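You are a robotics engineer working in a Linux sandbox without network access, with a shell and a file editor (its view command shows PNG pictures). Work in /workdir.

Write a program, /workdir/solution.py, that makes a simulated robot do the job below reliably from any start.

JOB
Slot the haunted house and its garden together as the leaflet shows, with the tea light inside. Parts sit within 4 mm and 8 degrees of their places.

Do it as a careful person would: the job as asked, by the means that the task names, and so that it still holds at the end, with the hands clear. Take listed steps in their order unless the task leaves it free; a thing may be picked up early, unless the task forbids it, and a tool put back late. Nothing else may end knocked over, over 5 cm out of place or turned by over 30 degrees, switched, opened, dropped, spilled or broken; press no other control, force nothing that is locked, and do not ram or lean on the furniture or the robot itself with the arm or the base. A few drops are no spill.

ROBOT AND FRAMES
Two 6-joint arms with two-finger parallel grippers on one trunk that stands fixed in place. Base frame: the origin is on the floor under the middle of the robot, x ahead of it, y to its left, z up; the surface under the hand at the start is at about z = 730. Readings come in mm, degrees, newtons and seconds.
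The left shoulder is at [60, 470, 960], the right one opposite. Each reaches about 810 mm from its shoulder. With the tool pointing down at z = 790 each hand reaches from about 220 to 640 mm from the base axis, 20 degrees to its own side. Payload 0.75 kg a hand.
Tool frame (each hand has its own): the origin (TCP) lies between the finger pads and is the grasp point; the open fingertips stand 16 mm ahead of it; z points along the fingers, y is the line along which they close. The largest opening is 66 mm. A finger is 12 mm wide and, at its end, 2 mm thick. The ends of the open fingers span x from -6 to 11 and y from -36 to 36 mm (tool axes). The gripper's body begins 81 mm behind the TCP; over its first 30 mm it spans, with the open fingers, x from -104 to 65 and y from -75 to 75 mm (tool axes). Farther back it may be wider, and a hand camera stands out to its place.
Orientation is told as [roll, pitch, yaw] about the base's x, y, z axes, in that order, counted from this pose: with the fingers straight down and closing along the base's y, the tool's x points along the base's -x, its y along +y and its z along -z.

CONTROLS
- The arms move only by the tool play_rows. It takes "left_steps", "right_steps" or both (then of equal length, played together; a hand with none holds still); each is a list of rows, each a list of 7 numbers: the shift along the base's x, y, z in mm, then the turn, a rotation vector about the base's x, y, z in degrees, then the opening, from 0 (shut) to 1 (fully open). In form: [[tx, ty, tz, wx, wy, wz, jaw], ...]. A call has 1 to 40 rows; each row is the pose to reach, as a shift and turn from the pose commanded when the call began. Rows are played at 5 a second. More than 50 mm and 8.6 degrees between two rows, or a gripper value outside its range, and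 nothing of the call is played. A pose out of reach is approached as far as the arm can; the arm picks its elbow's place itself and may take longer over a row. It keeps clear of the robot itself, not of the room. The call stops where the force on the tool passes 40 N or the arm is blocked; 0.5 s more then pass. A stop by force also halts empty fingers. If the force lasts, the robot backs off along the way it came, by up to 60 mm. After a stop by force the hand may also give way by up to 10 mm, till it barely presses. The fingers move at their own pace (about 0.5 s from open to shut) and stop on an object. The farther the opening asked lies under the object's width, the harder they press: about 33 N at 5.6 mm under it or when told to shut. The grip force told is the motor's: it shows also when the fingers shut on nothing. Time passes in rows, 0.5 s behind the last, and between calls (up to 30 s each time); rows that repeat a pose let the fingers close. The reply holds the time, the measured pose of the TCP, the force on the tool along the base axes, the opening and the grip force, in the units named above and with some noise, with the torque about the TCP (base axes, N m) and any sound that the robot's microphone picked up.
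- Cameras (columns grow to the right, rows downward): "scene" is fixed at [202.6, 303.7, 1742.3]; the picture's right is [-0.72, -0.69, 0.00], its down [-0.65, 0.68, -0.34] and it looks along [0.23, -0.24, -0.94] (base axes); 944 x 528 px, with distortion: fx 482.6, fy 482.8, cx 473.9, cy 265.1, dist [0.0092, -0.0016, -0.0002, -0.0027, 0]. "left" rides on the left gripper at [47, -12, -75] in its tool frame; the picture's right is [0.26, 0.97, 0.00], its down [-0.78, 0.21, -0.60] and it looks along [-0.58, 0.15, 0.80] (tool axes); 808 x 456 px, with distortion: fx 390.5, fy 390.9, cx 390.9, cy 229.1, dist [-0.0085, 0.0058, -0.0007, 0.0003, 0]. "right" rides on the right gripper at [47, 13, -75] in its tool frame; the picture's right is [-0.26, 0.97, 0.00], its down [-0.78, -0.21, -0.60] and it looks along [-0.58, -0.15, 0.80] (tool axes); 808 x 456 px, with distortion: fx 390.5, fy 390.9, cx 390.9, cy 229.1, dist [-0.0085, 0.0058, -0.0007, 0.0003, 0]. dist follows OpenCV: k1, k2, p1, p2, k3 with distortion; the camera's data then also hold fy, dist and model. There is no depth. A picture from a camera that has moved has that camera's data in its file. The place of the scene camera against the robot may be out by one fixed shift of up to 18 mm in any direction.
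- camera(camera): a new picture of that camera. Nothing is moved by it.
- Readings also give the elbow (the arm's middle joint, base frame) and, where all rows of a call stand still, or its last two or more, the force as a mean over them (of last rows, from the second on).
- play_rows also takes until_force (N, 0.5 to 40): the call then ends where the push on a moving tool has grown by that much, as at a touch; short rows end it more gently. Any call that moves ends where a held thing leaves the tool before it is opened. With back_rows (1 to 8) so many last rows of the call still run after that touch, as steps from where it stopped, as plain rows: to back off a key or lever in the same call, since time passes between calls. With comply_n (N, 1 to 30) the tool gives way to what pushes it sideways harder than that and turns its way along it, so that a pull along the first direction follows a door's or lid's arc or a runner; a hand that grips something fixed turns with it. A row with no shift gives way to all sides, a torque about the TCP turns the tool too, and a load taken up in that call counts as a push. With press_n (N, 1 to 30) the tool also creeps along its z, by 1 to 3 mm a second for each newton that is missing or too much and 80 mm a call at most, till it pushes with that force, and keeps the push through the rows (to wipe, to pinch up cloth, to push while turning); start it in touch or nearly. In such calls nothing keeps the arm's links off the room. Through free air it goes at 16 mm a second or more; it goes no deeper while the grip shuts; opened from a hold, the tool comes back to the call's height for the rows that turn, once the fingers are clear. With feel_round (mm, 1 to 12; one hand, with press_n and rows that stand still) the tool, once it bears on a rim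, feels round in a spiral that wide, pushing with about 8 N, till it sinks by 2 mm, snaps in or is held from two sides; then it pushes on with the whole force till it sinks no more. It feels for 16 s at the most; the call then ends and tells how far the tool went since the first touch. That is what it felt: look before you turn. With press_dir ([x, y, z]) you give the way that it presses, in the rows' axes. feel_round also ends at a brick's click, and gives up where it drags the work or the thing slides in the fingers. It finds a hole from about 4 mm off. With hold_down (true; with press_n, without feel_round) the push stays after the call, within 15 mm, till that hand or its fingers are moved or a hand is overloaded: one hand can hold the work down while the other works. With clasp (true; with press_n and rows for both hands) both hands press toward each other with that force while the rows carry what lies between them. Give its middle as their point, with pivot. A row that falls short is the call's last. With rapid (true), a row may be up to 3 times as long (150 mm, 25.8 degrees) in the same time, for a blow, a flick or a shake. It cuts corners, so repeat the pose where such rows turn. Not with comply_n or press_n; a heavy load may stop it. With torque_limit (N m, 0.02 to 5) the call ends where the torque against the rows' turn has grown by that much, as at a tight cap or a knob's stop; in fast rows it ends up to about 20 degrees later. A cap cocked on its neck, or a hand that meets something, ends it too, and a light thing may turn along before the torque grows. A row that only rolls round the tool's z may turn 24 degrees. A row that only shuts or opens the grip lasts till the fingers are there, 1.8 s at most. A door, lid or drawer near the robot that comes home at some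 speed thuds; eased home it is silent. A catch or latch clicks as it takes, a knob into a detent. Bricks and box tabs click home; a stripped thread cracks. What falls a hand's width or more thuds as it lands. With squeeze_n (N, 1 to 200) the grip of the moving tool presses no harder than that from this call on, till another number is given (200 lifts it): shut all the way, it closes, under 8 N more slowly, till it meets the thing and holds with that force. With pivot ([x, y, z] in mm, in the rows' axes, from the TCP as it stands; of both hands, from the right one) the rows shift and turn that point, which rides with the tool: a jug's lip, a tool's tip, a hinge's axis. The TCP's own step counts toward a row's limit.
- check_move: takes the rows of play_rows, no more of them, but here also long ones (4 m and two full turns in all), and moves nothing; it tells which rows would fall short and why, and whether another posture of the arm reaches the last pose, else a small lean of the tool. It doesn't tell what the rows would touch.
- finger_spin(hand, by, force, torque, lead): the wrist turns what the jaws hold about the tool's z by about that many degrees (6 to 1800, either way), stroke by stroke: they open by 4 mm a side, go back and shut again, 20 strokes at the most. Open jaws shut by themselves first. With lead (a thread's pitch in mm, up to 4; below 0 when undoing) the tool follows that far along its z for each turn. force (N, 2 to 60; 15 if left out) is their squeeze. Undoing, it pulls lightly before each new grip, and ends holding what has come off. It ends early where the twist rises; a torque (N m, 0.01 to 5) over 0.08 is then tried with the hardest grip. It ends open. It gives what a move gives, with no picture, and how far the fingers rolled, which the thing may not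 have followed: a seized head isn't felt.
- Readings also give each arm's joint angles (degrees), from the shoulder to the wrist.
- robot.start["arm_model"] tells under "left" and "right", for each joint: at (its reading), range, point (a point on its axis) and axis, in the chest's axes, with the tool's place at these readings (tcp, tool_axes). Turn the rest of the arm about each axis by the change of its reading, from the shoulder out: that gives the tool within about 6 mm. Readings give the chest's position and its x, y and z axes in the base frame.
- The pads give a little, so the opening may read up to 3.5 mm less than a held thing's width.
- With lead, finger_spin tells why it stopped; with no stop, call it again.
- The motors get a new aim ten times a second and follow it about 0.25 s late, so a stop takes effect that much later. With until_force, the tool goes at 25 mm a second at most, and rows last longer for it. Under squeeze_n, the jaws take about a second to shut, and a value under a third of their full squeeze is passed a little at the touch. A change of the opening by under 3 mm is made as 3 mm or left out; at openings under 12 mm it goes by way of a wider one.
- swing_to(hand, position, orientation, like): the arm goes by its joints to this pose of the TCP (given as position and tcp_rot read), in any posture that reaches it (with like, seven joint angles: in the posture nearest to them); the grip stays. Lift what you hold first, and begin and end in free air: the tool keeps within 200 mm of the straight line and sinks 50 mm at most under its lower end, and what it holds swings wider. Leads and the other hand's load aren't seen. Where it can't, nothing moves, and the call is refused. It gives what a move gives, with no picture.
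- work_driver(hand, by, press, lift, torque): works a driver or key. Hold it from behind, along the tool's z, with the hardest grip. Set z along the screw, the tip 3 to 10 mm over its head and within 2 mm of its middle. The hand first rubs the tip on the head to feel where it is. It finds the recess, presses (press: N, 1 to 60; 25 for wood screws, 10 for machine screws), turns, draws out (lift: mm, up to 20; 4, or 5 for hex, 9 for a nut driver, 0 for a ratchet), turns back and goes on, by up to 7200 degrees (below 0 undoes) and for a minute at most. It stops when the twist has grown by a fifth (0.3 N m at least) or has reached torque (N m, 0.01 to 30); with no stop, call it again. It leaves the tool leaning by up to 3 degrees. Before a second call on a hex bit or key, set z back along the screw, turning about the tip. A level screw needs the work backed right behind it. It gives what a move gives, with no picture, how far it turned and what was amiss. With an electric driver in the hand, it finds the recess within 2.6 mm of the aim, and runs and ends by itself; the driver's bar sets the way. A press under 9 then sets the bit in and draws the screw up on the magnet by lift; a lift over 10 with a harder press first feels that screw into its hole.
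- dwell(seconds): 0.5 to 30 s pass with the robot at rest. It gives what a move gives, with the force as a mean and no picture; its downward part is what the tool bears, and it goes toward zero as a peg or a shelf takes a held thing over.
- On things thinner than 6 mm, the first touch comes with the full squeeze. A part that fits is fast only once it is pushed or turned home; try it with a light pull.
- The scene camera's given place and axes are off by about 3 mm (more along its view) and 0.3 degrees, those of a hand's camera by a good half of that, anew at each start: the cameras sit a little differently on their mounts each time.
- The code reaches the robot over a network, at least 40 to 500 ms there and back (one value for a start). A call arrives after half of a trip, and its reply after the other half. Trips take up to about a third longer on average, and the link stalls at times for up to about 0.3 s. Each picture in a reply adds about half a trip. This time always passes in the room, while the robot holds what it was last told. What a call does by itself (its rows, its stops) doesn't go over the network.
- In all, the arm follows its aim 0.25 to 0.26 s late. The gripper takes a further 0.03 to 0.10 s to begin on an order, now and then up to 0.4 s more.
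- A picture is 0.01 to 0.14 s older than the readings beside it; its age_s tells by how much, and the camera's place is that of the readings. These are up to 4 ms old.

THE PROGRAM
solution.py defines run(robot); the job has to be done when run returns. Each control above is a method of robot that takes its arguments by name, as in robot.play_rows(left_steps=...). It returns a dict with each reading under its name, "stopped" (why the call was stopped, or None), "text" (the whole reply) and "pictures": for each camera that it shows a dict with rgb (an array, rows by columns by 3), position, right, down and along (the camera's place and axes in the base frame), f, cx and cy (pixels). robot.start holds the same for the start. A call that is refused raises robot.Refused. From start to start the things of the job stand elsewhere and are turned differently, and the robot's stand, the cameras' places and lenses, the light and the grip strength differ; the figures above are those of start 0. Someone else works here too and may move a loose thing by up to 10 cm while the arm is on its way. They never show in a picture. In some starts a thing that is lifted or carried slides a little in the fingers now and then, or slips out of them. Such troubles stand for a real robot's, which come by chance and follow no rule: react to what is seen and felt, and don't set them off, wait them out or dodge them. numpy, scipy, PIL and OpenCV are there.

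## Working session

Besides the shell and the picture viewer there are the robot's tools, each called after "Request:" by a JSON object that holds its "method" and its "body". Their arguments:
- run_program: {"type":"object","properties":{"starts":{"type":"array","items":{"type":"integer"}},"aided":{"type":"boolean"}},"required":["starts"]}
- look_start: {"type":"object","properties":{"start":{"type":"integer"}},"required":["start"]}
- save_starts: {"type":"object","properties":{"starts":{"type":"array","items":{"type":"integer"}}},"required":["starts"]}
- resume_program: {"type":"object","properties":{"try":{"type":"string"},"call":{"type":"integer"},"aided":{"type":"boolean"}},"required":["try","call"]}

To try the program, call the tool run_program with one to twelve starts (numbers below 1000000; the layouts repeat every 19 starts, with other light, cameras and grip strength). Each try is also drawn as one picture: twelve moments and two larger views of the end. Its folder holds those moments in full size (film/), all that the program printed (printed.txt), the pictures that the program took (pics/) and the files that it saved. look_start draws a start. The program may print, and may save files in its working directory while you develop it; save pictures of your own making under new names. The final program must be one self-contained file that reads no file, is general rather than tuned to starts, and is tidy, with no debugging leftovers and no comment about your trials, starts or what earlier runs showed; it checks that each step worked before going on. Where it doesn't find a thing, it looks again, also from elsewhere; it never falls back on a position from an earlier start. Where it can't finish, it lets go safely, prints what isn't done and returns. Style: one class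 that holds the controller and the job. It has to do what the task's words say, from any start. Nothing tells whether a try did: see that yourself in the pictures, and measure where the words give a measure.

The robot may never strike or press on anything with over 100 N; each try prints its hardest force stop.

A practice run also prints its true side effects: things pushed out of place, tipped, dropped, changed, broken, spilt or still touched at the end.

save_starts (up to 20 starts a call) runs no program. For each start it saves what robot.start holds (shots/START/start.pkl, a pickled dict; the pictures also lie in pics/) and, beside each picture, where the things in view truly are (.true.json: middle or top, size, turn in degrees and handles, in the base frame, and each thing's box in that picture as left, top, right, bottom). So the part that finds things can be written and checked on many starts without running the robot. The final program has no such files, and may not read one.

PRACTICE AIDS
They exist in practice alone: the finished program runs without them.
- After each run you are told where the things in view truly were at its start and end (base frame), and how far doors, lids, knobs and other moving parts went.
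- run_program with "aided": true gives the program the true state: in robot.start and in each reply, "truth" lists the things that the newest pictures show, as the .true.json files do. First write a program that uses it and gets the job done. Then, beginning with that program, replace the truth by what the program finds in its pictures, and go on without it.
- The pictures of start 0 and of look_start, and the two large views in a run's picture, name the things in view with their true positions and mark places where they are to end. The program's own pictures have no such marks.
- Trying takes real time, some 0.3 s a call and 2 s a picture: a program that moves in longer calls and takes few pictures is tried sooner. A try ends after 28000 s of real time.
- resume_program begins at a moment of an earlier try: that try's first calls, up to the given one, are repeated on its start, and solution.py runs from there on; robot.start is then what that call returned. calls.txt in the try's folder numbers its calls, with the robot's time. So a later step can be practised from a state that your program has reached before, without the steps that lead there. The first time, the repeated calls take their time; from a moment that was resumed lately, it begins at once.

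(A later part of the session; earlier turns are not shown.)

```bash
cd /workdir && cat src/e_space.py src/g_job.py
```

```text
# ---------------------------------------------------------- parts and grasps

ROOMY, LIFT, HOVER = 60.0, 30.0, 13.0
BOARDS = ("base", "rack", "leaflet")


def distance_to(model, points):
    """About how far points of a model's frame lie outside it."""
    points = points.astype(np.float32)
    gaps = [functools.reduce(np.maximum, (points @ plane[:3] + plane[3]
                                          for plane in planes.astype(np.float32)))
            for planes in model.blocks]
    if model.sheet is not None:
        beside = -on_sheet(model.sheet, points[..., 0], points[..., 2])
        gaps.append(np.hypot(np.maximum(np.abs(points[..., 1]) - CARD / 2, 0), np.maximum(beside, 0)))
    return functools.reduce(np.minimum, gaps)


def gaps_between(model, poses, obstacles, enough=ROOMY):
    """For each pose of a model, its distance from the nearest obstacle, up to enough."""
    gaps = np.full(len(poses), float(enough))
    for obstacle in obstacles:
        relative = inverse(world(obstacle)) @ poses
        distance = distance_to(obstacle.shape, carry(relative, model.middle[None])[:, 0])
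        near = np.flatnonzero((distance < model.radius + gaps) & (gaps > 0))
        for chunk in np.array_split(near, 1 + len(near) // 200) if len(near) else ():
            distance = distance_to(obstacle.shape, carry(relative[chunk], model.centres))
            bound = np.minimum(gaps[chunk], (distance + model.reaches).min(1))
            rows, bunches = np.nonzero(distance - model.reaches < bound[:, None])
            found = distance_to(obstacle.shape, carry(relative[chunk[rows]], model.bunches[bunches]))
            np.minimum.at(gaps, chunk[rows], (found - model.paddings[bunches]).min(-1))
    return gaps


def floor_at(z):
    below = Record(blocks=[np.array([[0, 0, 1, 0]])], sheet=None)
    return frame("floor", None, shift(z * Z), shape=below)


STAND = frame("stand", shape=Record(blocks=[np.array([[1, 0, 0, -180], [0, 0, 1, -840]])], sheet=None))


def crowding(hands, rise, opening, obstacles):
    """A cost for how near a gripper comes to things as it rises from each pose."""
    gaps = np.full(len(hands), 11.5)
    for height in np.linspace(0, rise, 2 + int(rise / 25)):
        free = gaps > 0
        gaps[free] = np.minimum(gaps[free], gaps_between(
            gripper(opening), shift(height * Z) @ hands[free], obstacles, 11.5))
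    return np.where(gaps > 0, 12 / (np.abs(gaps) + 0.5) - 1, np.inf)


def awkwardness(side, hands, rise):
    """A cost for an arm's postures as it rises from each pose."""
    low, high = (strain(joints_for(side, shift(height * Z) @ hands)) for height in (0, rise))
    return low + 0.3 * high + (angle_between(hands[:, :3, 2], -Z) / 50) ** 2


def varied(poses, costs, count):
    """The indices of the cheapest poses, leaving out those much like a cheaper one."""
    order = np.argsort(costs)[:np.isfinite(costs).sum()]
    cells = np.c_[poses[order, :3, 3] / 10, poses[order, :3, 2] * 5, poses[order, :3, 0]].round()
    return order[np.sort(np.unique(cells, axis=0, return_index=True)[1])][:count]


def grasps_at(points, yaws, bite, leans=np.arange(0, 360, 5)):
    """Tool poses round closing axes that pass through points; the tips reach bite beyond."""
    approach = turn(Y, leans) @ TOOL_DOWN @ shift((-2.5, 0, bite - FINGERTIP))
    axes = shift(np.array(points, float))[:, None] @ turn(Z, np.array(yaws, float))
    return (axes[:, :, None] @ approach).reshape(-1, 4, 4)


def card_grasps(model):
    """The grasps by a card's faces that have enough of it between the pads, and their costs."""
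    pitch = max(4.0, model.radius / 12)
    points = grid(np.arange(-13, 14) * pitch, [0], np.arange(-4, 115, pitch))
    grasps = grasps_at(points[on_sheet(model.sheet, points[:, 0], points[:, 2]) > 1], [0], 5)

    def covered(across, along):
        spots = carry(grasps, grid(across, [0], along))
        return (on_sheet(model.sheet, spots[..., 0], spots[..., 2]) > 0).mean(1)

    pads, tips = covered((-2.5, 2.5, 7.5), range(-3, 16, 3)), covered((-2.5, 2.5, 7.5), (10, 14))
    good = (pads > 0.48) & (tips > 0.8) & (covered([2.5], (-10, -30)) == 0)
    centres = carry(grasps, [(2.5, 0, 8)])[:, 0]
    costs = 5 * (1 - pads) ** 2 + length(centres - model.middle) / 80 + np.abs(centres[:, 0]) / 25
    return grasps[good], costs[good]


def peg(toe, tilts, inset, overrun):
    """How a part finds its hole: tilted so that one toe is lowest, it comes down so far inside
    the hole's corner, and slides so far against that corner."""
    return Record(toe=np.array(toe), tilts=np.array(tilts), inset=np.array(inset),
                  overrun=np.array(overrun))


def tab_peg(model):
    foot = np.abs(model.cloud[model.cloud[:, 2] < 1 - TAB, 0]).max(initial=0)
    tilt = np.degrees(1.25 / foot) if foot > 20 else 0
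    return peg((foot, CARD / 2, -TAB), (tilt, 12), (0, 1.8), (0, 3)) if foot else None


def block_peg(half_width, bottom):
    return peg((half_width, half_width, bottom), (7, 7), (2.5, 2.5), (2, 2))


def nesting(peg, corner, entry):
    """The poses over its place by which a peg comes down, slides into a corner, and rights itself."""
    inset, overrun = np.array([-peg.inset, peg.overrun]) * corner
    stages = [(0, 0, entry + HOVER, 0), (*inset, entry + 3, 1), (*inset, entry - 2.5, 1),
              (*overrun, entry - 2.7, 1), (*overrun / 2, entry - 5, 0.4), (0, 0, entry - 6, 0)]
    steps = np.array([np.interp(np.arange(31), (0, 6, 11, 19, 26, 30), values)
                      for values in zip(*stages)]).T
    tilts = steps[:, 3:] * peg.tilts * corner
    return shift(steps[:, :3]) @ about(peg.toe * (*corner, 1),
                                       turn(X, -tilts[:, 1]) @ turn(Y, tilts[:, 0]))


def resting(model, tilt, key):
    """How a thing rests on a level top after a tilt, and the colour that gives it away there."""
    pose = moved((0, 0, 0, *tilt))
    pivot = carry(pose, key.point if key else model.middle)
    return shift(-np.r_[pivot[:2], carry(pose, model.cloud)[:, 2].min()]) @ pose, key


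def kind(model, turns, width=0, grasps=np.empty((0, 4, 4)), costs=0, peg=None, key=None, falls=()):
    """What things of one kind share: they look alike after each of so many turns about their z,
    are so wide between the fingers, and may lie tilted in those ways after a fall."""
    opening = min(FULL_OPENING, round(width + 16))
    return Record(shape=model, turns=turn(Z, np.arange(turns) * 360 / turns), width=width,
                  opening=opening, snug=round(width + 5), grasps=grasps, peg=peg,
                  costs=costs + np.zeros(len(grasps)), rests=[resting(model, 0 * Z, key)],
                  falls=[resting(model, tilt, key) for tilt in falls])


def part_kind(*traits, **more):
    """A kind, without the grasps in which the gripper would touch the part itself."""
    found = kind(*traits, **more)
    part = frame("part", shape=found.shape)
    free = gaps_between(gripper(found.opening), found.grasps, [part], 8) > 5
    found.grasps, found.costs = found.grasps[free], found.costs[free]
    return found


def card_kind(model):
    key = key_colour(model.colour, model.middle[2], model.radius / 2, 0.2)
    found = part_kind(model, 2, CARD, *card_grasps(model), tab_peg(model), key, [90 * X])
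    found.rests = []
    return found


def kinds():
    def stacked(heights, yaws=(0,), bite=6):
        return grasps_at([(0, 0, z) for z in heights], yaws, bite)

    leans = np.arange(-40, 41, 5)
    rims = np.vstack([grasps_at([(-142.25, 50, -1.5)], (90, 270), 3.5, leans),
                      grasps_at([(-116, 84.25, -1.5)], (0, 180), 3.5, leans)])
    found = {
        **{name: card_kind(model) for name, model in cards().items()},
        "tea light": part_kind(tea_light(), 24, 36, stacked((12, 14), bite=5),
                               np.repeat((0, 0.7), 72), block_peg(12.7, 0), falls=[90 * Y]),
        "roof": part_kind(roof(), 2, 20, stacked((74, 78), (0, 90), 8),
                          key=key_colour(BRICK, 78, 8, 0.5), falls=[90 * X, 118 * Y]),
        "tower": part_kind(tower(), 4, 36, stacked(range(20, 105, 12), bite=9), 0, block_peg(18, 0)),
        "cap": part_kind(cap(), 4, 43.2, stacked((6, 8)), 0, block_peg(13, -9),
                         key_colour(ORANGE, 25, 12, 0.4), [52 * Y, 113 * Y]),
        "base": kind(garden(), 1, 15.5, rims, key=key_colour(GREEN, 0, 70, 0.25)),
        "rack": kind(slab(82.5, 120.5, WOOD, GRAIN), 2, key=key_colour(WOOD, 0, 60, 0.4)),
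        "leaflet": kind(leaflet(), 1)}
    found["tower"].rests.append(resting(tower(), 90 * Y, key_colour(YELLOW, 66, 36, 0.015)))
    return found


def is_card(thing):
    return thing.shape.sheet is not None


def give_of(part, seated):
    """How a grasp may be off a part's true pose: a card leans in its slot, a loose solid
    swivels in the closing fingers."""
    if is_card(part):
        return about(-TAB / 2 * Z, turn(X, np.array([0, -2.5, 2.5])))
    return turn(Z, np.array([0.0] if seated or len(part.kind.turns) != 4 else [0, -14, 14]))


def step(name, on, place, yaw, depth, numbers=itertools.count()):
    """A part, what it is set on, its place there, and how far it slides into that place."""
    return Record(name=name, on=on, place=shift(place) @ turn(Z, yaw), depth=depth,
                  number=next(numbers))


LEAFLET = [
    step("tea light", "base", (-15, 38, -4), 0, 4),
    step("window wall", "base", (-15, 72, 0), 0, TAB),
    step("door wall", "base", (-15, 4, 0), 0, TAB),
    step("side wall", "base", (-57, 38, 0), 90, 62),
    step("side wall", "base", (27, 38, 0), 90, 62),
    step("roof", "base", (-15, 38, 55.5), 0, 12),
    step("bat", "roof", (0, 0, 84.4), 0, TAB),
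    step("tower", "base", (-116, 50, -10), 0, 10),
    step("cap", "tower", (0, 0, 114), 0, 9),
    step("black tree", "base", (98, 52, 0), 0, TAB),
    step("brown tree", "black tree", (0, 0, 0), 90, 102),
    step("gravestone", "base", (56, -38, 0), 0, TAB),
    step("gravestone", "base", (116, -38, 0), 0, TAB),
    step("pumpkin", "base", (-62, -38, 0), 0, TAB),
    step("ghost", "base", (-118, -38, 0), 0, TAB),
    step("fence", "base", (-95, -82, 0), 0, TAB),
    step("fence", "base", (84, -82, 0), 0, TAB),
]


    # ---- choosing grasps

    def holds(self, part, pose, grasps, task=None):
        """For each arm: what grasps cost for lifting a part from a pose, or for setting it there
        in a task, and how the part is best turned for each. Infinite where the arm can't."""
        gives = give_of(part, bool(task))
        twists = (part.kind.turns[:, None] @ gives).reshape(-1, 4, 4)
        rise, opening = (task.depth + HOVER, part.kind.snug) if task else (LIFT, part.kind.opening)
        ground = min(self.mat, carry(pose, part.shape.cloud)[:, 2].min())
        obstacles = [floor_at(ground)] + self.obstacles(part)[1:]
        costs = np.full((2, len(twists), len(grasps)), np.inf)
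        for k, twist in enumerate(twists):
            hands = pose @ twist @ grasps
            for arm, own in zip(self.arms, costs):
                own[k] = awkwardness(arm.side, hands, rise) + 2 * bool(k % len(gives))
            near = costs[:, k].min(0) < costs[:, :k].min(1, initial=np.inf).max(0)
            costs[:, k, near] += crowding(hands[near], max(rise, LIFT), opening, obstacles)
            costs[:, k, ~near] = np.inf
        return {arm.side: Record(costs=own.min(0), twists=twists[own.argmin(0)])
                for arm, own in zip(self.arms, costs)}

    def meeting_place(self, giver, part, held_by, taken_by):
        """The giver's posture for passing a part over in free air; None where there is none."""
        taker, tries = giver.other, 5000
        poses = shift(self.random.uniform((280, -110, 950), (460, 110, 1090), (tries, 3)))
        poses[:, :3, :3] = Rotation.random(tries, self.random).as_matrix()
        postures = [joints_for(arm.side, poses @ grasp @ back)
                    for back in (np.eye(4), BACKED_OFF)
                    for arm, grasp in ((giver, held_by), (taker, taken_by))]
        costs = sum(strain(joints) + np.abs(joints[:, 3:]).sum(1) / 300 for joints in postures)
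        for k in np.argsort(costs)[:min(12, np.isfinite(costs).sum())]:
            giving, taking = self.bodies(giver, postures[0][k]), self.bodies(taker, postures[1][k])
            gaps = [gaps_between(body.shape, body.local[None], self.obstacles(part) + others)[0]
                    for body, others in zip(giving + taking, (taking[1:], taking, [], []))]
            if min(gaps) > 30:
                return postures[0][k]
        return None

    def plan_handover(self, giver, part, grasps, costs, onward):
        """The cheapest pair of grasps that both hands can have on a part at once."""
        kind, best = part.kind, Record(cost=np.inf)
        usable = varied(kind.grasps, onward, 250)
        takes = (kind.turns[:, None] @ kind.grasps[usable]).reshape(-1, 4, 4)
        for k in varied(grasps, costs, 600):
            totals = costs[k] + np.tile(onward[usable], len(kind.turns)) + DETOUR
            totals += np.maximum(0, 130 - angle_between(takes[:, :3, 2], grasps[k, :3, 2])) / 30
            hopeful = np.flatnonzero((totals < best.cost - 0.3)
                                     & (length(takes[:, :3, 3] - grasps[k, :3, 3]) > 22))
            holder = [frame("gripper", None, grasps[k], shape=gripper(kind.opening))]
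            gaps = gaps_between(gripper(kind.opening), takes[hopeful], holder, 14)
            totals = np.where(gaps > 4, totals[hopeful] + (14 - gaps) ** 2 / 25, np.inf)
            if totals.min(initial=np.inf) < best.cost - 0.3:
                take = takes[hopeful[totals.argmin()]]
                posture = self.meeting_place(giver, part, grasps[k], take)
                if posture is not None:
                    best = Record(cost=totals.min(), index=k, way="handover", take=take,
                                  posture=posture)
        return best

    def free_spots(self, part):
        """Poses in which a solid part could stand: on the lawn, or on the mat between things."""
        foot, base = -part.shape.cloud[:, 2].min(), world(self.base)
        others = [thing for thing in self.obstacles(part)[1:] if thing is not self.base]
        lawn = grid(np.arange(-100, 101, 25), np.arange(-60, 61, 30), [foot])
        lawn = shift(carry(base, lawn[length(lawn[:, :2] - (-116, 50)) > 55]))
        homes = np.array([thing.home[:2, 3] for thing in self.things if thing.name != "leaflet"])
        pairs, shares = self.random.choice(homes, (2, 400)), self.random.uniform(0.2, 0.8, (400, 1))
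        mat = shift(np.c_[shares * pairs[0] + (1 - shares) * pairs[1], np.full(400, self.mat + foot)])
        for spots, near in ((lawn, others), (mat, others + [self.base])):
            spots = spots @ turn(Z, self.random.uniform(0, 360, len(spots)))
            spots = spots[gaps_between(part.shape, spots, near) > 14]
            yield from sorted(spots, key=lambda spot: length(spot[:2, 3] - (300, 0)))[:8]

    def plan_stopover(self, arm, part, grasps, costs, onward):
        """The cheapest spot at which to put a solid part down, to take it anew."""
        best = Record(cost=np.inf)
        for spot in self.free_spots(part):
            task = Record(name=part.name, on="base", place=inverse(world(self.base)) @ spot, depth=0)
            there = costs + self.holds(part, spot, grasps, task)[arm.side].costs + 1.5 * DETOUR
            if there.min() < best.cost:
                cost = there.min() + min((hold.costs + onward[side]).min() for side, hold
                                         in self.holds(part, spot, part.kind.grasps).items())
                if cost < best.cost:
                    best = Record(cost=cost, index=there.argmin(), way="stopover", task=task)
        return best

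    def plan(self, part, task):
        """The cheapest way on for a part: straight to its place, by a handover or by a stopover."""
        kind, holder, goal = part.kind, self.holder_of(part), self.goal_of(task)
        onward = {side: kind.costs + hold.costs
                  for side, hold in self.holds(part, goal, kind.grasps, task).items()}
        if holder:
            grasps = inverse(self.in_hand(holder))[None]
            starts = [(holder, grasps, np.zeros(1),
                       self.holds(part, goal, grasps, task)[holder.side].costs)]
        else:
            picks = self.holds(part, world(part), kind.grasps)
            starts = [(arm, kind.grasps, picks[arm.side].costs + kind.costs,
                       picks[arm.side].costs + onward[arm.side]) for arm in self.arms]
        best = min((Record(cost=straight.min(), index=straight.argmin(), way="straight", arm=arm)
                    for arm, _, _, straight in starts), key=lambda option: option.cost)
        for arm, grasps, costs, _ in starts:
            passed = np.minimum(onward[arm.other.side], kind.costs + onward[arm.side].min() + DETOUR)
            for method, aim, least in ((self.plan_handover, passed, passed.min() + DETOUR),
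                                       (self.plan_stopover, onward, 2 * DETOUR)):
                if costs.min() + least < best.cost and not (aim is onward and is_card(part)):
                    option = method(arm, part, grasps, costs, aim)
                    if option.cost < best.cost:
                        best, option.arm = option, arm
        if not holder:
            best.twist, best.grasp = picks[best.arm.side].twists[best.index], kind.grasps[best.index]
        return best

    def support_for(self, task):
        return next(thing for thing in self.things if thing.name == task.on)

    def goal_of(self, task):
        return world(self.support_for(task)) @ task.place

    def ideal_of(self, task):
        """A task's goal if all beneath it stood just as the leaflet shows."""
        beneath = [other for other in LEAFLET if other.name == task.on]
        return (self.ideal_of(beneath[0]) if beneath else world(self.base)) @ task.place

    # ---- choosing where the boards should lie

    def loose_parts(self):
        return [thing for thing in self.things
                if thing.parent is None and thing.name not in BOARDS]

    def board_moves(self, board, turns):
        """The poses near a board's first one that it can slide to, each with its cost."""
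        spots = [0 * Z] + [reach * turn(Z, yaw)[:3, 0] for reach in (NUDGE / 2, NUDGE)
                           for yaw in range(0, 360, 30)]
        poses = shift(np.array(spots))[:, None] @ board.home @ turn(Z, np.array(turns, float))
        others = [thing for thing in self.things if thing.name in BOARDS and thing is not board]
        least = min(3, gaps_between(board.shape, board.local[None], others)[0] - 1)
        for pose in poses.reshape(-1, 4, 4):
            way, size = between(board.local, pose, (0.3, 0.6, 1)), step_of(inverse(board.local) @ pose)
            if gaps_between(board.shape, way, others).min() > least:
                pushes = gaps_between(board.shape, way, self.loose_parts()).min() < 2
                yield pose, DETOUR * (1 + pushes) + length(size[:3]) / 20 + abs(size[5]) / 8

    def demands_on_base(self):
        """For each step of the leaflet: the hand's poses over the base that it could be done
        with, their costs, and what fetching the part would add for each arm."""
        built = [frame("base", shape=self.base.shape)]
        for task in LEAFLET:
            part = self.new_thing(task.name)
            part.local = next(thing.local for thing in built if thing.name == task.on) @ task.place
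            gives, kind = give_of(part, True), part.kind
            hands = part.local @ kind.turns[:, None, None] @ gives[:, None] @ kind.grasps
            costs = kind.costs + 2 * (np.arange(len(gives)) > 0)[:, None] + 0 * hands[..., 0, 0]
            hands, costs = hands[hands[..., 2, 2] < -0.3], costs[hands[..., 2, 2] < -0.3]
            costs += crowding(hands, task.depth + HOVER, kind.snug, built + [floor_at(-SLAB)])
            some = varied(hands, costs, 300)
            source = next(thing for thing in self.things if thing.name == task.name)
            picks = (world(source) @ kind.turns[:, None] @ kind.grasps[::5]).reshape(-1, 4, 4)
            picks = picks[picks[:, 2, 2] < -0.5]
            fetch = np.minimum(DETOUR, [awkwardness(side, picks, LIFT).min() for side in MIRROR])
            yield hands[some], costs[some], task.depth + HOVER, fetch - fetch.min()
            built.append(part)

    def best_base_pose(self):
        """Where the base lets the arms reach all its slots best; None if that is where it lies."""
        demands = list(self.demands_on_base())

        def cost(move):
            pose, effort = move
            return effort + sum(
                min((costs + awkwardness(side, pose @ hands, rise)).min(initial=40) + extra
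                    for side, extra in zip(MIRROR, fetch)) for hands, costs, rise, fetch in demands)

        pose, effort = min([(self.base.local, 0), *self.board_moves(self.base, range(-24, 25, 12))], key=cost)
        return pose if effort else None

    def best_rack_pose(self, rack, part, task, cost):
        """A pose for a rack that makes a part in it or behind it easier to fetch, or None."""
        def promise(move):
            rack.local, effort = move
            if part.parent is not rack:
                return effort - length(world(part)[:3, 3] - rack.local[:3, 3]) / 4
            picks = (world(part) @ part.kind.turns[:, None] @ part.kind.grasps[::5]).reshape(-1, 4, 4)
            picks = picks[picks[:, 2, 2] < -0.6]
            return effort + 2 * min(awkwardness(side, picks, LIFT).min(initial=99) for side in MIRROR)

        pose, best = rack.local, None
        for rack.local, effort in sorted(list(self.board_moves(rack, (-15, 0, 15))), key=promise)[:3]:
            total = self.plan(part, task).cost + effort / 2
            if total < cost:
                best, cost = rack.local, total
        rack.local = pose
        return best
```

```bash
cd /workdir && cat src/f_job.py
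```

```text
# ------------------------------------------------------------------- the job

TABLE_HEIGHT, MAT = 730.0, 9.0
BACKED_OFF, PADS = shift(-36 * Z), shift((2.5, 0, 8))
NUDGE, DETOUR = 42.0, 6.0
# How far a frame may be out before a fit: along its three axes, then about them.
BOARD_PLAY = np.array([4, 4, 3, 0.7, 0.7, 2])
LOOSE_PLAY = np.array([6, 6, 6, 1.5, 1.5, 6])
SLOTTED_PLAY = np.array([1.5, 1.5, 1, 2, 0.7, 1])
GRIP_PLAY = np.array([4, 1, 4, 0.7, 5, 0.7])
GIVEN_PLAY = np.array([2, 2, 2, 0.5, 0.5, 0.5])
OWN_VIEW_PLAY = np.array([0.5, 0.5, 0.5, 0.15, 0.15, 0.15])
OTHER_VIEW_PLAY = np.array([3, 3, 3, 0.7, 0.7, 0.7])
# Joint offsets, joint flex per N m, and the camera's seat on its mount.
CALIBRATION_PLAY = np.array([0.7, 1.2, 1.2, 1.5, 1.5, 3, 0.01, 0.15, 0.3, 0.7, 0.7, 0.01,
                             1.2, 1.2, 1.2, 0.15, 0.15, 0.15])


class HouseBuilder:
    """The controller of both arms, and the job. A step that goes wrong raises RuntimeError."""

    def __init__(self, robot):
        self.robot, self.random, self.kinds = robot, np.random.default_rng(0), kinds()
        self.arms = [self.make_arm(side) for side in MIRROR]
        self.arms[0].other, self.arms[1].other = self.arms[::-1]
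        self.note(robot.start)
        self.things, self.set_parts = [], {}
        self.base, self.floor, self.mat = self.new_thing("base"), floor_at(TABLE_HEIGHT + 150), None

    def make_arm(self, side):
        picture, hand = self.robot.start["pictures"][side], frame(side + " hand")
        mount = inverse(read_pose(self.robot.start, side)) @ picture_pose(picture)
        blank = make_view(picture, mount, 1, [])
        return Record(hand=hand, side=side, grip=frame("grip", hand, PADS), held=None, command=None,
                      opening=FULL_OPENING, read_mount=mount, mount=mount, gain=np.ones(3),
                      lens=blank.lens, size=blank.size, calibration=np.zeros(18),
                      lag=np.zeros((2, 6)))

    # ---- moving

    def locate(self, arm, read):
        arm.read = joints_for(arm.side, read)
        arm.joints = arm.read + joint_errors(arm.side, arm.calibration, arm.read)
        arm.hand.local = tool_pose(arm.side, arm.joints)

    def note(self, reply):
        for arm in self.arms:
            self.locate(arm, read_pose(reply, arm.side))
            arm.width, arm.angles = reply[arm.side + "_grip_width"], reply[arm.side + "_joint angles"]

    def lag_of(self, arm, joints, ways):
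        return joint_lag(arm.side, joints, ways) + arm.lag[0] + ways * arm.lag[1]

    def take_command(self, arm):
        """Commands the pose that the arm rests in, so that rows have a known origin."""
        arm.command = tool_pose(arm.side, arm.read - self.lag_of(arm, arm.read, 0))
        angles = Rotation.from_matrix((arm.command @ TOOL_DOWN)[:3, :3]).as_euler("xyz", degrees=True)
        try:
            self.note(self.robot.swing_to(hand=arm.side, position=arm.command[:3, 3].tolist(),
                                          orientation=angles.tolist(), like=list(arm.angles)))
        except self.robot.Refused:
            pass

    def send(self, arm, poses):
        """Plays commanded poses as rows, in as many calls as they need."""
        queue = []
        for start, end in zip([arm.command, *poses], poses):
            size = step_of(inverse(start) @ end)
            count = 1 + int(max(length(size[:3]) / 45, length(size[3:]) / 7))
            queue += list(between(start, end, np.arange(1, count + 1) / count))
        while queue:
            batch = np.array(queue[:40])
            spins = step_of(batch @ inverse(arm.command))[:, 3:]
            count = np.argmax(np.r_[length(spins) > 120, True])
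            rows = np.c_[batch[:, :3, 3] - arm.command[:3, 3], spins,
                         np.full(len(batch), arm.opening / FULL_OPENING)][:count]
            reply = self.robot.play_rows(**{arm.side + "_steps": rows.round(4).tolist()})
            self.note(reply)
            arm.command, queue = batch[count - 1], queue[count:]
            short = [key for key in reply if "out of reach" in key]
            if reply["stopped"] or short:
                self.take_command(arm)
                raise RuntimeError(f"the {arm.side} arm stopped: {reply['stopped'] or reply[short[0]]}")

    def follow(self, arm, path, touching=False):
        """Moves along true joint angles, one set a row, leading each joint by its lag."""
        if np.isnan(path).any():
            raise RuntimeError(f"the {arm.side} arm doesn't reach that far")
        path, ways = np.vstack([arm.joints, path]), [np.zeros(6)]
        for change in np.diff(path, axis=0):
            ways.append(np.clip(ways[-1] + change / 0.04, -1, 1))
        ways[0] = 0.8 * ways[min(2, len(ways) - 1)]
        read = path - joint_errors(arm.side, arm.calibration, path)
        read = path - joint_errors(arm.side, arm.calibration, read)
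        self.send(arm, tool_pose(arm.side, read - self.lag_of(arm, read, np.array(ways))))
        if not touching:
            miss = np.clip(arm.joints - path[-1], -0.5, 0.5) * (np.abs(ways[-1]) > 0.99)
            arm.lag += 0.2 * np.array([miss, miss * ways[-1]])

    def trace(self, arm, poses, touching=False):
        self.follow(arm, joints_for(arm.side, np.asarray(poses)), touching)

    def glide(self, arm, pose, pitch=4.0, touching=False):
        """Moves the hand straight to a pose, so many mm a row."""
        size = step_of(inverse(world(arm.hand)) @ pose)
        count = 1 + int(max(length(size[:3]), 2 * length(size[3:])) / pitch)
        shares = np.r_[np.arange(0.5, count), count] / count
        self.trace(arm, between(world(arm.hand), pose, shares), touching)

    def set_opening(self, arm, opening):
        if opening != arm.opening:
            arm.opening = opening
            self.send(arm, [arm.command])

    # ---- finding a way

    def bodies(self, arm, joints=None):
        joints = arm.joints if joints is None else joints
        return [frame("gripper", None, tool_pose(arm.side, joints), shape=gripper(round(arm.width))),
                frame("forearm", None, joint_frames(arm.side, joints)[2], shape=FOREARM_BULK)]

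    def obstacles(self, but):
        """All but one thing, and but what rides on it while it is carried."""
        load = but if but and self.holder_of(but) else None
        return [self.floor, STAND] + [thing for thing in self.things
                                      if thing is not but and not rides_on(thing, load)]

    def in_hand(self, arm):
        return inverse(world(arm.hand)) @ world(arm.held)

    def clearance(self, arm, joints, obstacles, enough=ROOMY):
        hands = tool_pose(arm.side, joints)
        movers = [(gripper(round(arm.width)), hands),
                  (FOREARM_BULK, joint_frames(arm.side, joints)[2])]
        if arm.held:
            movers.append((arm.held.shape, hands @ self.in_hand(arm)))
        return np.min([gaps_between(model, poses, obstacles, enough) for model, poses in movers], axis=0)

    def rows_through(self, arm, corners):
        """Joint angles along straight lines between postures, eased at both ends."""
        fine = np.vstack([np.linspace(a, b, 25) for a, b in zip(corners, corners[1:])])
        hands = tool_pose(arm.side, fine)
        sizes = step_of(inverse(hands[:-1]) @ hands[1:])
        efforts = np.max([length(sizes[:, :3]) / 32, length(sizes[:, 3:]) / 6.5,
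                          np.abs(np.diff(fine, axis=0)).max(1) / 8], axis=0)
        done = np.r_[0, np.cumsum(efforts + 1e-6)]
        paces = np.r_[0.2, 0.5, np.ones(int(done[-1])), 0.6, 0.3, 0.1]
        marks = np.cumsum(paces) / paces.sum() * done[-1]
        return np.stack([np.interp(marks, done, angles) for angles in fine.T], axis=1)

    def slowed(self, arm, path, gaps):
        """The same path, with shorter rows where it passes close to things."""
        steps = length(np.diff(tool_pose(arm.side, path)[:, :3, 3], axis=0))
        counts = np.ceil(steps / (6 + 1.2 * np.clip(np.minimum(gaps[:-1], gaps[1:]), 0, None)))
        return np.vstack([path[0], *(np.linspace(a, b, int(count) + 1)[1:]
                                     for a, b, count in zip(path, path[1:], counts))])

    def find_path(self, arm, goal):
        """A free way to a posture: straight, or over poses above its two ends. None if none."""
        obstacles = self.obstacles(arm.held) + self.bodies(arm.other)
        ends = np.array([arm.joints, goal])
        hands, gaps = tool_pose(arm.side, ends), self.clearance(arm, ends, obstacles, 25)
        inward = unit((shoulder(arm.side) - hands[:, :3, 3]) * (1, 1, 0))
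        best, best_slack, spread = None, -np.inf, self.random.uniform
        for attempt in range(60 if gaps[1] > 0 else 0):
            rises = spread(0, 220, (2, 1)) if attempt > 4 else 40 * attempt
            offsets = rises * (Z + inward * spread(0, 0.2 + attempt / 25, (2, 1)))
            offsets += self.random.normal(0, attempt, (2, 3)) - hands[:, :3, 2] * (attempt % 3) * 30
            vias = joints_for(arm.side, shift(offsets) @ hands)
            path = self.rows_through(arm, [arm.joints, *vias[joint_room(vias) > -4], goal])
            away = length(tool_pose(arm.side, path)[:, None, :3, 3] - hands[:, :3, 3])
            found = self.clearance(arm, path, obstacles, 25)
            slack = (found - np.minimum(25, (gaps + 0.3 * away).min(1))).min()
            least = np.minimum(6, (gaps - 1.5 + 0.1 * away).min(1))
            if slack > best_slack and (found > least).all():
                best, best_slack = self.slowed(arm, path, found), slack
            if best_slack > -2 - attempt / 4:
                break
        return best

    def travel(self, arm, *goals):
        """Goes to the first of some postures that it has a free way to. An idle other arm steps
        aside where it must."""
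        idle = not arm.other.held
        for goal in filter(lambda joints: joint_room(joints) > -4, goals):
            crowded = idle and self.clearance(arm, goal[None], self.bodies(arm.other))[0] < 45
            path = None if crowded else self.find_path(arm, goal)
            if path is None and idle:
                self.park(arm.other)
                path, idle = self.find_path(arm, goal), False
            if path is not None:
                return self.follow(arm, path)
        raise RuntimeError(f"the {arm.side} arm finds no free way")

    def park(self, arm):
        pose = shift((330, -340 * MIRROR[arm.side], 1040)) @ TOOL_DOWN
        path = self.find_path(arm, joints_for(arm.side, pose))
        if path is not None:
            self.follow(arm, path)

    # ---- looking

    def look(self, arm):
        picture = self.robot.camera(camera=arm.side)["pictures"][arm.side]
        self.locate(arm, picture_pose(picture) @ inverse(arm.read_mount))
        view = make_view(picture, world(arm.hand) @ arm.mount, arm.gain,
                         self.bodies(arm) + self.bodies(arm.other))
        view.side = arm.side
        return view

    def viewpoints(self, arm, focus, near, far, count=30):
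        """Free postures with the camera on a point, the handiest first."""
        tries, spread, found = 4000, self.random.uniform, []
        outward = heading(focus - shoulder(arm.side))
        hands = (turn(Z, outward + spread(-80, 80, tries)) @ turn(Y, -spread(-20, 88, tries))
                 @ TOOL_DOWN @ turn(Z, spread(-180, 180, tries)))
        sights = (hands @ arm.mount)[:, :3, :3] @ unit((0, -0.15, 1))
        eyes = focus - sights * spread(near, far, (tries, 1))
        hands[:, :3, 3] = eyes - hands[:, :3, :3] @ arm.mount[:3, 3]
        joints = joints_for(arm.side, hands)
        costs = strain(joints) + np.abs(joints - arm.joints).max(1) / 60 + spread(0, 2, tries)
        for some in np.array_split(joints[np.argsort(costs)[:np.isfinite(costs).sum()]], 12):
            some = some[self.clearance(arm, some, self.obstacles(arm.held), 26) > 25]
            if arm.other.held:
                some = some[self.clearance(arm, some, self.bodies(arm.other), 41) > 40]
            found += list(some)
            if len(found) >= count:
                break
        if not found:
            raise RuntimeError(f"the {arm.side} camera gets no view")
        return np.array(found[:count])

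    def idle_arm(self, point):
        """The empty hand that is nearest to a point."""
        arm = self.arms[int(point[1] < 0)]
        return arm.other if arm.held else arm

    def holder_of(self, thing):
        return next((arm for arm in self.arms if arm.held is thing), None)

    def freedom(self, thing):
        return (thing.parent, GRIP_PLAY) if self.holder_of(thing) else (thing, thing.play)

    def aim_at(self, arm, thing, anchors=(), then=None):
        """Takes the camera to where it will place a thing best, by itself or against anchors."""
        def doubt(joints):
            view = self.foresee(arm, joints)
            free = [(thing, (3, 3, 3, 1, 3, 1))] + [(view, OTHER_VIEW_PLAY)] * bool(anchors)
            detour = sum(np.abs(joints - end).max() for end in (arm.joints, then) if end is not None)
            return foreseen_doubt(view, [thing, *anchors], self.things, free) + detour / 1200

        self.set_opening(arm, FULL_OPENING)
        focus = carry(world(thing), thing.shape.middle * (0.4 if anchors else 1))
        near = 110 + thing.shape.radius
        choices = self.viewpoints(arm, focus, near, near + (150 if arm.other.held else 100), 40)
        self.travel(arm, *sorted(choices, key=doubt)[:4])

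    def measure(self, views, needed, around=(), search=16, free=None):
        """Fits things, with all on the same boards, to views; the first view sets the frame.
        Unless the pictures agree with the fit, all stays as it was."""
        roots = [root_of(thing) for thing in (*needed, *around)]
        targets = sorted((thing for thing in self.things if any(rides_on(thing, root) for root in roots)),
                         key=lambda thing: id(root_of(thing)))
        free = (free or [self.freedom(thing) for thing in targets]) + [
            (view, OWN_VIEW_PLAY if view.side == views[0].side else OTHER_VIEW_PLAY) for view in views[1:]]
        before = [node.local for node, _ in free]
        result = fit(views, targets, self.things, free, search)
        good = all(count >= 20 and share > 0.45
                   for count, share in (agreement(result, thing) for thing in (*needed, None)))
        for (node, _), local in zip(free, before):
            if not good or not any(rides_on(thing, node) for thing in (*needed, *around)):
                node.local = local
        return result if good else None

    def recognise(self, thing, views, tiles, attitudes, key=None):
        """Puts a thing at its likeliest place in the views, and tells how well it fits there."""
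        others, best = [other for other in self.things if not rides_on(other, thing)], (0, thing.local)
        found = sorted((sighting for view in views
                        for sighting in sightings(view, thing, others, tiles, attitudes, key)[:3]),
                       key=lambda sighting: -sighting[0])
        for _, thing.local in found[:3]:
            result = fit(views, [thing], others + [thing], [(thing, thing.play)], 0, (7, 5, 3, 2))
            best = max(best, (rating_of(result, thing), thing.local), key=lambda rated: rated[0])
        rating, thing.local = best
        return rating

    def yaws(self, thing, span, pose):
        """A pose turned about the upright, in steps fine enough for the thing to be recognised."""
        reach = length(carry(pose, thing.shape.cloud)[:, :2]).max()
        count = int(np.radians(span) * reach / (1.7 * max(3, thing.shape.radius / 25))) + 1
        return turn(Z, ((np.arange(count) + 0.5) / count - 0.5) * span) @ pose

    def bench_tiles(self, z):
        return grid(np.arange(220, 780, TILE), np.arange(-810, 811, TILE), [z])

    def foresee(self, arm, joints):
        """The view that a posture would give, without its picture."""
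        camera = tool_pose(arm.side, joints) @ arm.mount
        return frame("view", None, camera, lens=arm.lens, size=arm.size, screens=screens_for(
            camera, self.bodies(arm, joints) + self.bodies(arm.other)))

    def shown_in(self, view, spots):
        """Whether a view shows spots on the bench whole, with the room above them."""
        eye = world(view)[:3, 3]
        around = (spots + np.array([(30, 0, 0), (-30, 0, 0), (0, 30, 0), (0, -30, 0), (0, 0, 70)])[:, None])
        around = around.reshape(-1, 3)
        clear = in_frame(view, pixels(view, around)) & ~hidden_by_robot(view, around)
        aslant = length((spots - eye)[:, :2]) > 70
        return clear.reshape(5, -1).all(0) & aslant & (length(spots - eye) < 460)

    def survey_views(self, centre, reach=np.inf):
        """Pictures that cover the bench, from a centre outward."""
        unseen = grid(np.arange(270, 700, 42), np.arange(-660, 661, 44), [centre[2]])
        unseen = unseen[length(unseen - centre) < reach]
        while len(unseen):
            remoteness = length((unseen - centre) * (1, 0.7, 1))
            spot, worth = unseen[remoteness.argmin()], np.exp((remoteness.min() - remoteness) / 150)
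            arm, seen = self.idle_arm(spot), length(unseen - spot) < 1
            try:
                self.set_opening(arm, FULL_OPENING)
                self.travel(arm, max(self.viewpoints(arm, spot, 290, 390, 40), key=lambda joints:
                                     worth @ self.shown_in(self.foresee(arm, joints), unseen)))
                view = self.look(arm)
                seen |= self.shown_in(view, unseen)
                yield view
            except RuntimeError:
                seen = length(unseen - spot) < 60
            unseen = unseen[~seen]

    # ---- finding the base, and calibrating the arms on it

    def find_base(self):
        ground, self.base.play = TABLE_HEIGHT + MAT, 3 * BOARD_PLAY
        if not any(self.spot(self.base, view, self.base.kind.rests, ground)
                   for view in self.survey_views(np.array([470, 0, ground]))):
            raise RuntimeError("the base is nowhere to be seen")
        self.things.append(self.base)

    def sight_base(self, arm):
        """The base's pose in the camera, with its weights; None where it isn't seen well."""
        view, pose = self.look(arm), self.base.local
        attitudes = self.yaws(self.base, 16, turn(Z, heading(pose[:2, 0])))
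        result = (self.recognise(self.base, [view], [pose[:3, 3]], attitudes) > 0.5
                  and self.measure([view], [self.base], search=0))
        seen, self.base.local = inverse(world(view)) @ self.base.local, pose
        if not result:
            return None
        lawn = carry(world(view) @ seen, grid(np.arange(-135, 140, 15), (-60, -15, 15, 90), [0]))
        lawn = pixels(view, lawn[~hidden_by_robot(view, lawn)])
        colour = np.median(sample(view.rgb, lawn[in_frame(view, lawn)][None])[0], axis=0)
        doubt = inverse(result.information) + np.diag((0.3, 0.3, 0.3, 0.08, 0.08, 0.08)) ** 2
        return Record(arm=arm, read=arm.read, seen=seen, gain=arm.gain * colour / GREEN,
                      weights=np.linalg.cholesky(inverse(doubt)).T)

    def solve_calibration(self, sights):
        def base_at(values):
            return shift(values[36:39]) @ turn(Z, values[39])

        def misses(values):
            found = [values[:36] / np.tile(CALIBRATION_PLAY, 2),
                     [(values[38] - TABLE_HEIGHT - MAT - SLAB) / 3]]
            for arm, calibration in zip(self.arms, values[:36].reshape(2, 18)):
                own = [sight for sight in sights if sight.arm is arm]
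                if own:
                    read, seen, weights = (np.array([getattr(sight, key) for sight in own])
                                           for key in ("read", "seen", "weights"))
                    cameras = (tool_pose(arm.side, read + joint_errors(arm.side, calibration, read))
                               @ arm.read_mount @ moved(calibration[12:]))
                    found.append((weights @ step_of(inverse(cameras @ seen) @ base_at(values))[..., None]).ravel())
            return np.concatenate(found)

        start = np.r_[self.arms[0].calibration, self.arms[1].calibration,
                      self.base.local[:3, 3], heading(self.base.local[:2, 0])]
        values = least_squares(misses, start, loss="soft_l1", f_scale=2).x
        self.base.local = base_at(values)
        for arm, arm.calibration in zip(self.arms, values[:36].reshape(2, 18)):
            arm.mount = arm.read_mount @ moved(arm.calibration[12:])
            self.locate(arm, tool_pose(arm.side, arm.read))

    def calibrate(self):
        """Each camera looks at the base from postures as unlike as can be."""
        sights = []
        for arm in self.arms:
            tried, own = [], []
            while len(own) < 7:
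                if len(tried) == 14:
                    raise RuntimeError(f"the {arm.side} camera doesn't see the base well")
                focus = carry(self.base.local, np.r_[self.random.uniform(-40, 40, 2), 0])
                choices = self.viewpoints(arm, focus, 200, 330, 80)
                choices = choices[(tool_pose(arm.side, choices) @ arm.mount)[:, 2, 2] < -0.6]
                novelty = np.min([length((choices - joints) * (2, 2, 2, 1, 1, 0.7))
                                  for joints in tried or [arm.joints]], axis=0)
                self.travel(arm, *choices[np.argsort(-novelty if tried else novelty)[:5]])
                tried.append(arm.joints)
                sight = self.sight_base(arm)
                if sight:
                    own.append(sight)
                    arm.gain = np.median([sight.gain for sight in own], axis=0)
                    self.solve_calibration(sights + own)
            sights += own
            self.park(arm)
        self.base.play = BOARD_PLAY
        self.mat, self.base.home = self.base.local[2, 3] - SLAB, self.base.local

    # ---- finding the parts

    def racks(self):
        return [thing for thing in self.things if thing.name == "rack"]

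    def missing(self):
        names = [task.name for task in LEAFLET] + ["rack", "rack", "leaflet"]
        for thing in self.things:
            if thing.name in names:
                names.remove(thing.name)
        return names

    def new_thing(self, name):
        kind, play = self.kinds[name], BOARD_PLAY if name in BOARDS else LOOSE_PLAY
        return frame(name, shape=kind.shape, kind=kind, play=play)

    def find_cards(self, rack, views):
        """Takes the best fitting cards in a rack one by one, as the front ones hide others."""
        tiles = carry(rack.local, grid((-38, 38), (-76, 0, 76), [0]))
        while True:
            rated = []
            for name in dict.fromkeys(self.missing()):
                part = self.new_thing(name)
                if is_card(part):
                    part.play = SLOTTED_PLAY * (2, 2, 1, 1, 1, 1)
                    sunk = -10 - min(0, part.shape.cloud[:, 2].min() * 10 / TAB)
                    attitude = shift(sunk * Z) @ turn(Z, heading(rack.local[:2, 0]) + 90)
                    rated.append((self.recognise(part, views, tiles, [attitude]), part))
            count = len(self.things)
            for rating, part in sorted(rated, key=lambda pair: -pair[0]):
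                spot = part.local[:3, 3]
                if rating > 0.55 and all(length((spot - world(other)[:3, 3])[:2]) > 35
                                         for other in self.things if other.parent is rack):
                    part.home, part.play = part.local, SLOTTED_PLAY
                    attach(part, rack)
                    self.things.append(part)
            if len(self.things) == count:
                return

    def read_rack(self, rack):
        """Looks at the faces of a rack's cards from two sides."""
        arm, views = self.arms[int(rack.local[1, 3] < 0)], []
        front = rack.local[:3, 0] * -np.sign(rack.local[0, 0])
        for sideways in (-0.3, 0.3):
            wanted = -(front + Z + sideways * rack.local[:3, 1])
            focus = carry(rack.local, 25 * Z)
            choices = self.viewpoints(arm, focus, 240, 320, 80)
            cameras = tool_pose(arm.side, choices) @ arm.mount
            askew = angle_between(cameras[:, :3, 2], wanted) + 40 * (1 - np.abs(cameras[:, :3, 0] @ rack.local[:3, 1]))
            self.travel(arm, *choices[np.argsort(askew)[:5]])
            views.append(self.look(arm))
        attitudes = self.yaws(rack, 10, turn(Z, heading(rack.local[:2, 0])))
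        if self.recognise(rack, views, [rack.local[:3, 3]], attitudes) > 0.4:
            self.find_cards(rack, views)
        if not any(thing.parent is rack for thing in self.things):
            self.things.remove(rack)
        return views

    def spot(self, thing, view, rests, ground):
        """Whether a view shows a thing in one of some rests, on a top of that height."""
        tiles = self.bench_tiles(ground)
        for pose, key in rests:
            span = 360 / len(thing.kind.turns) if pose[2, 2] > 0.99 else 360
            if thing.name == "leaflet":
                tiles, span = tiles[tiles[:, 0] > self.base.local[0, 3] + 100], 16
            if self.recognise(thing, [view], tiles, self.yaws(thing, span, pose), key) > 0.52:
                thing.home = thing.local
                return True
        return False

    def stands_free(self, thing):
        """Whether a thing lies clear of the boards, rather than in one of them."""
        boards = [other for other in self.things if other.name in ("base", "rack")]
        low = carry(thing.local, thing.shape.cloud)
        low = low[low[:, 2] < low[:, 2].min() + 2] * (1, 1, 0) + (self.mat + SLAB / 2) * Z
        return all((distance_to(board.shape, carry(inverse(board.local), low)) < -4).mean() < 0.3
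                   for board in boards)

    def survey(self):
        """Looks over the bench till every thing is found, and a second time if need be."""
        for again in (False, True):
            for first in self.survey_views(self.base.local[:3, 3] - SLAB * Z):
                views = [first]
                for view in views:
                    for thing in map(self.new_thing, reversed(self.missing())):
                        rests = thing.kind.rests + thing.kind.falls * again
                        if self.spot(thing, view, rests, self.mat - 3) and self.stands_free(thing):
                            self.things.append(thing)
                            views += self.read_rack(thing) if thing.name == "rack" else []
                if not any(self.kinds[name].rests or again for name in self.missing()):
                    break
            for rack in self.racks() * 2:
                if self.missing():
                    self.read_rack(rack)
            if not self.missing():
                self.floor = floor_at(self.mat)
                return
        raise RuntimeError("nowhere to be seen: " + ", ".join(self.missing()))
```

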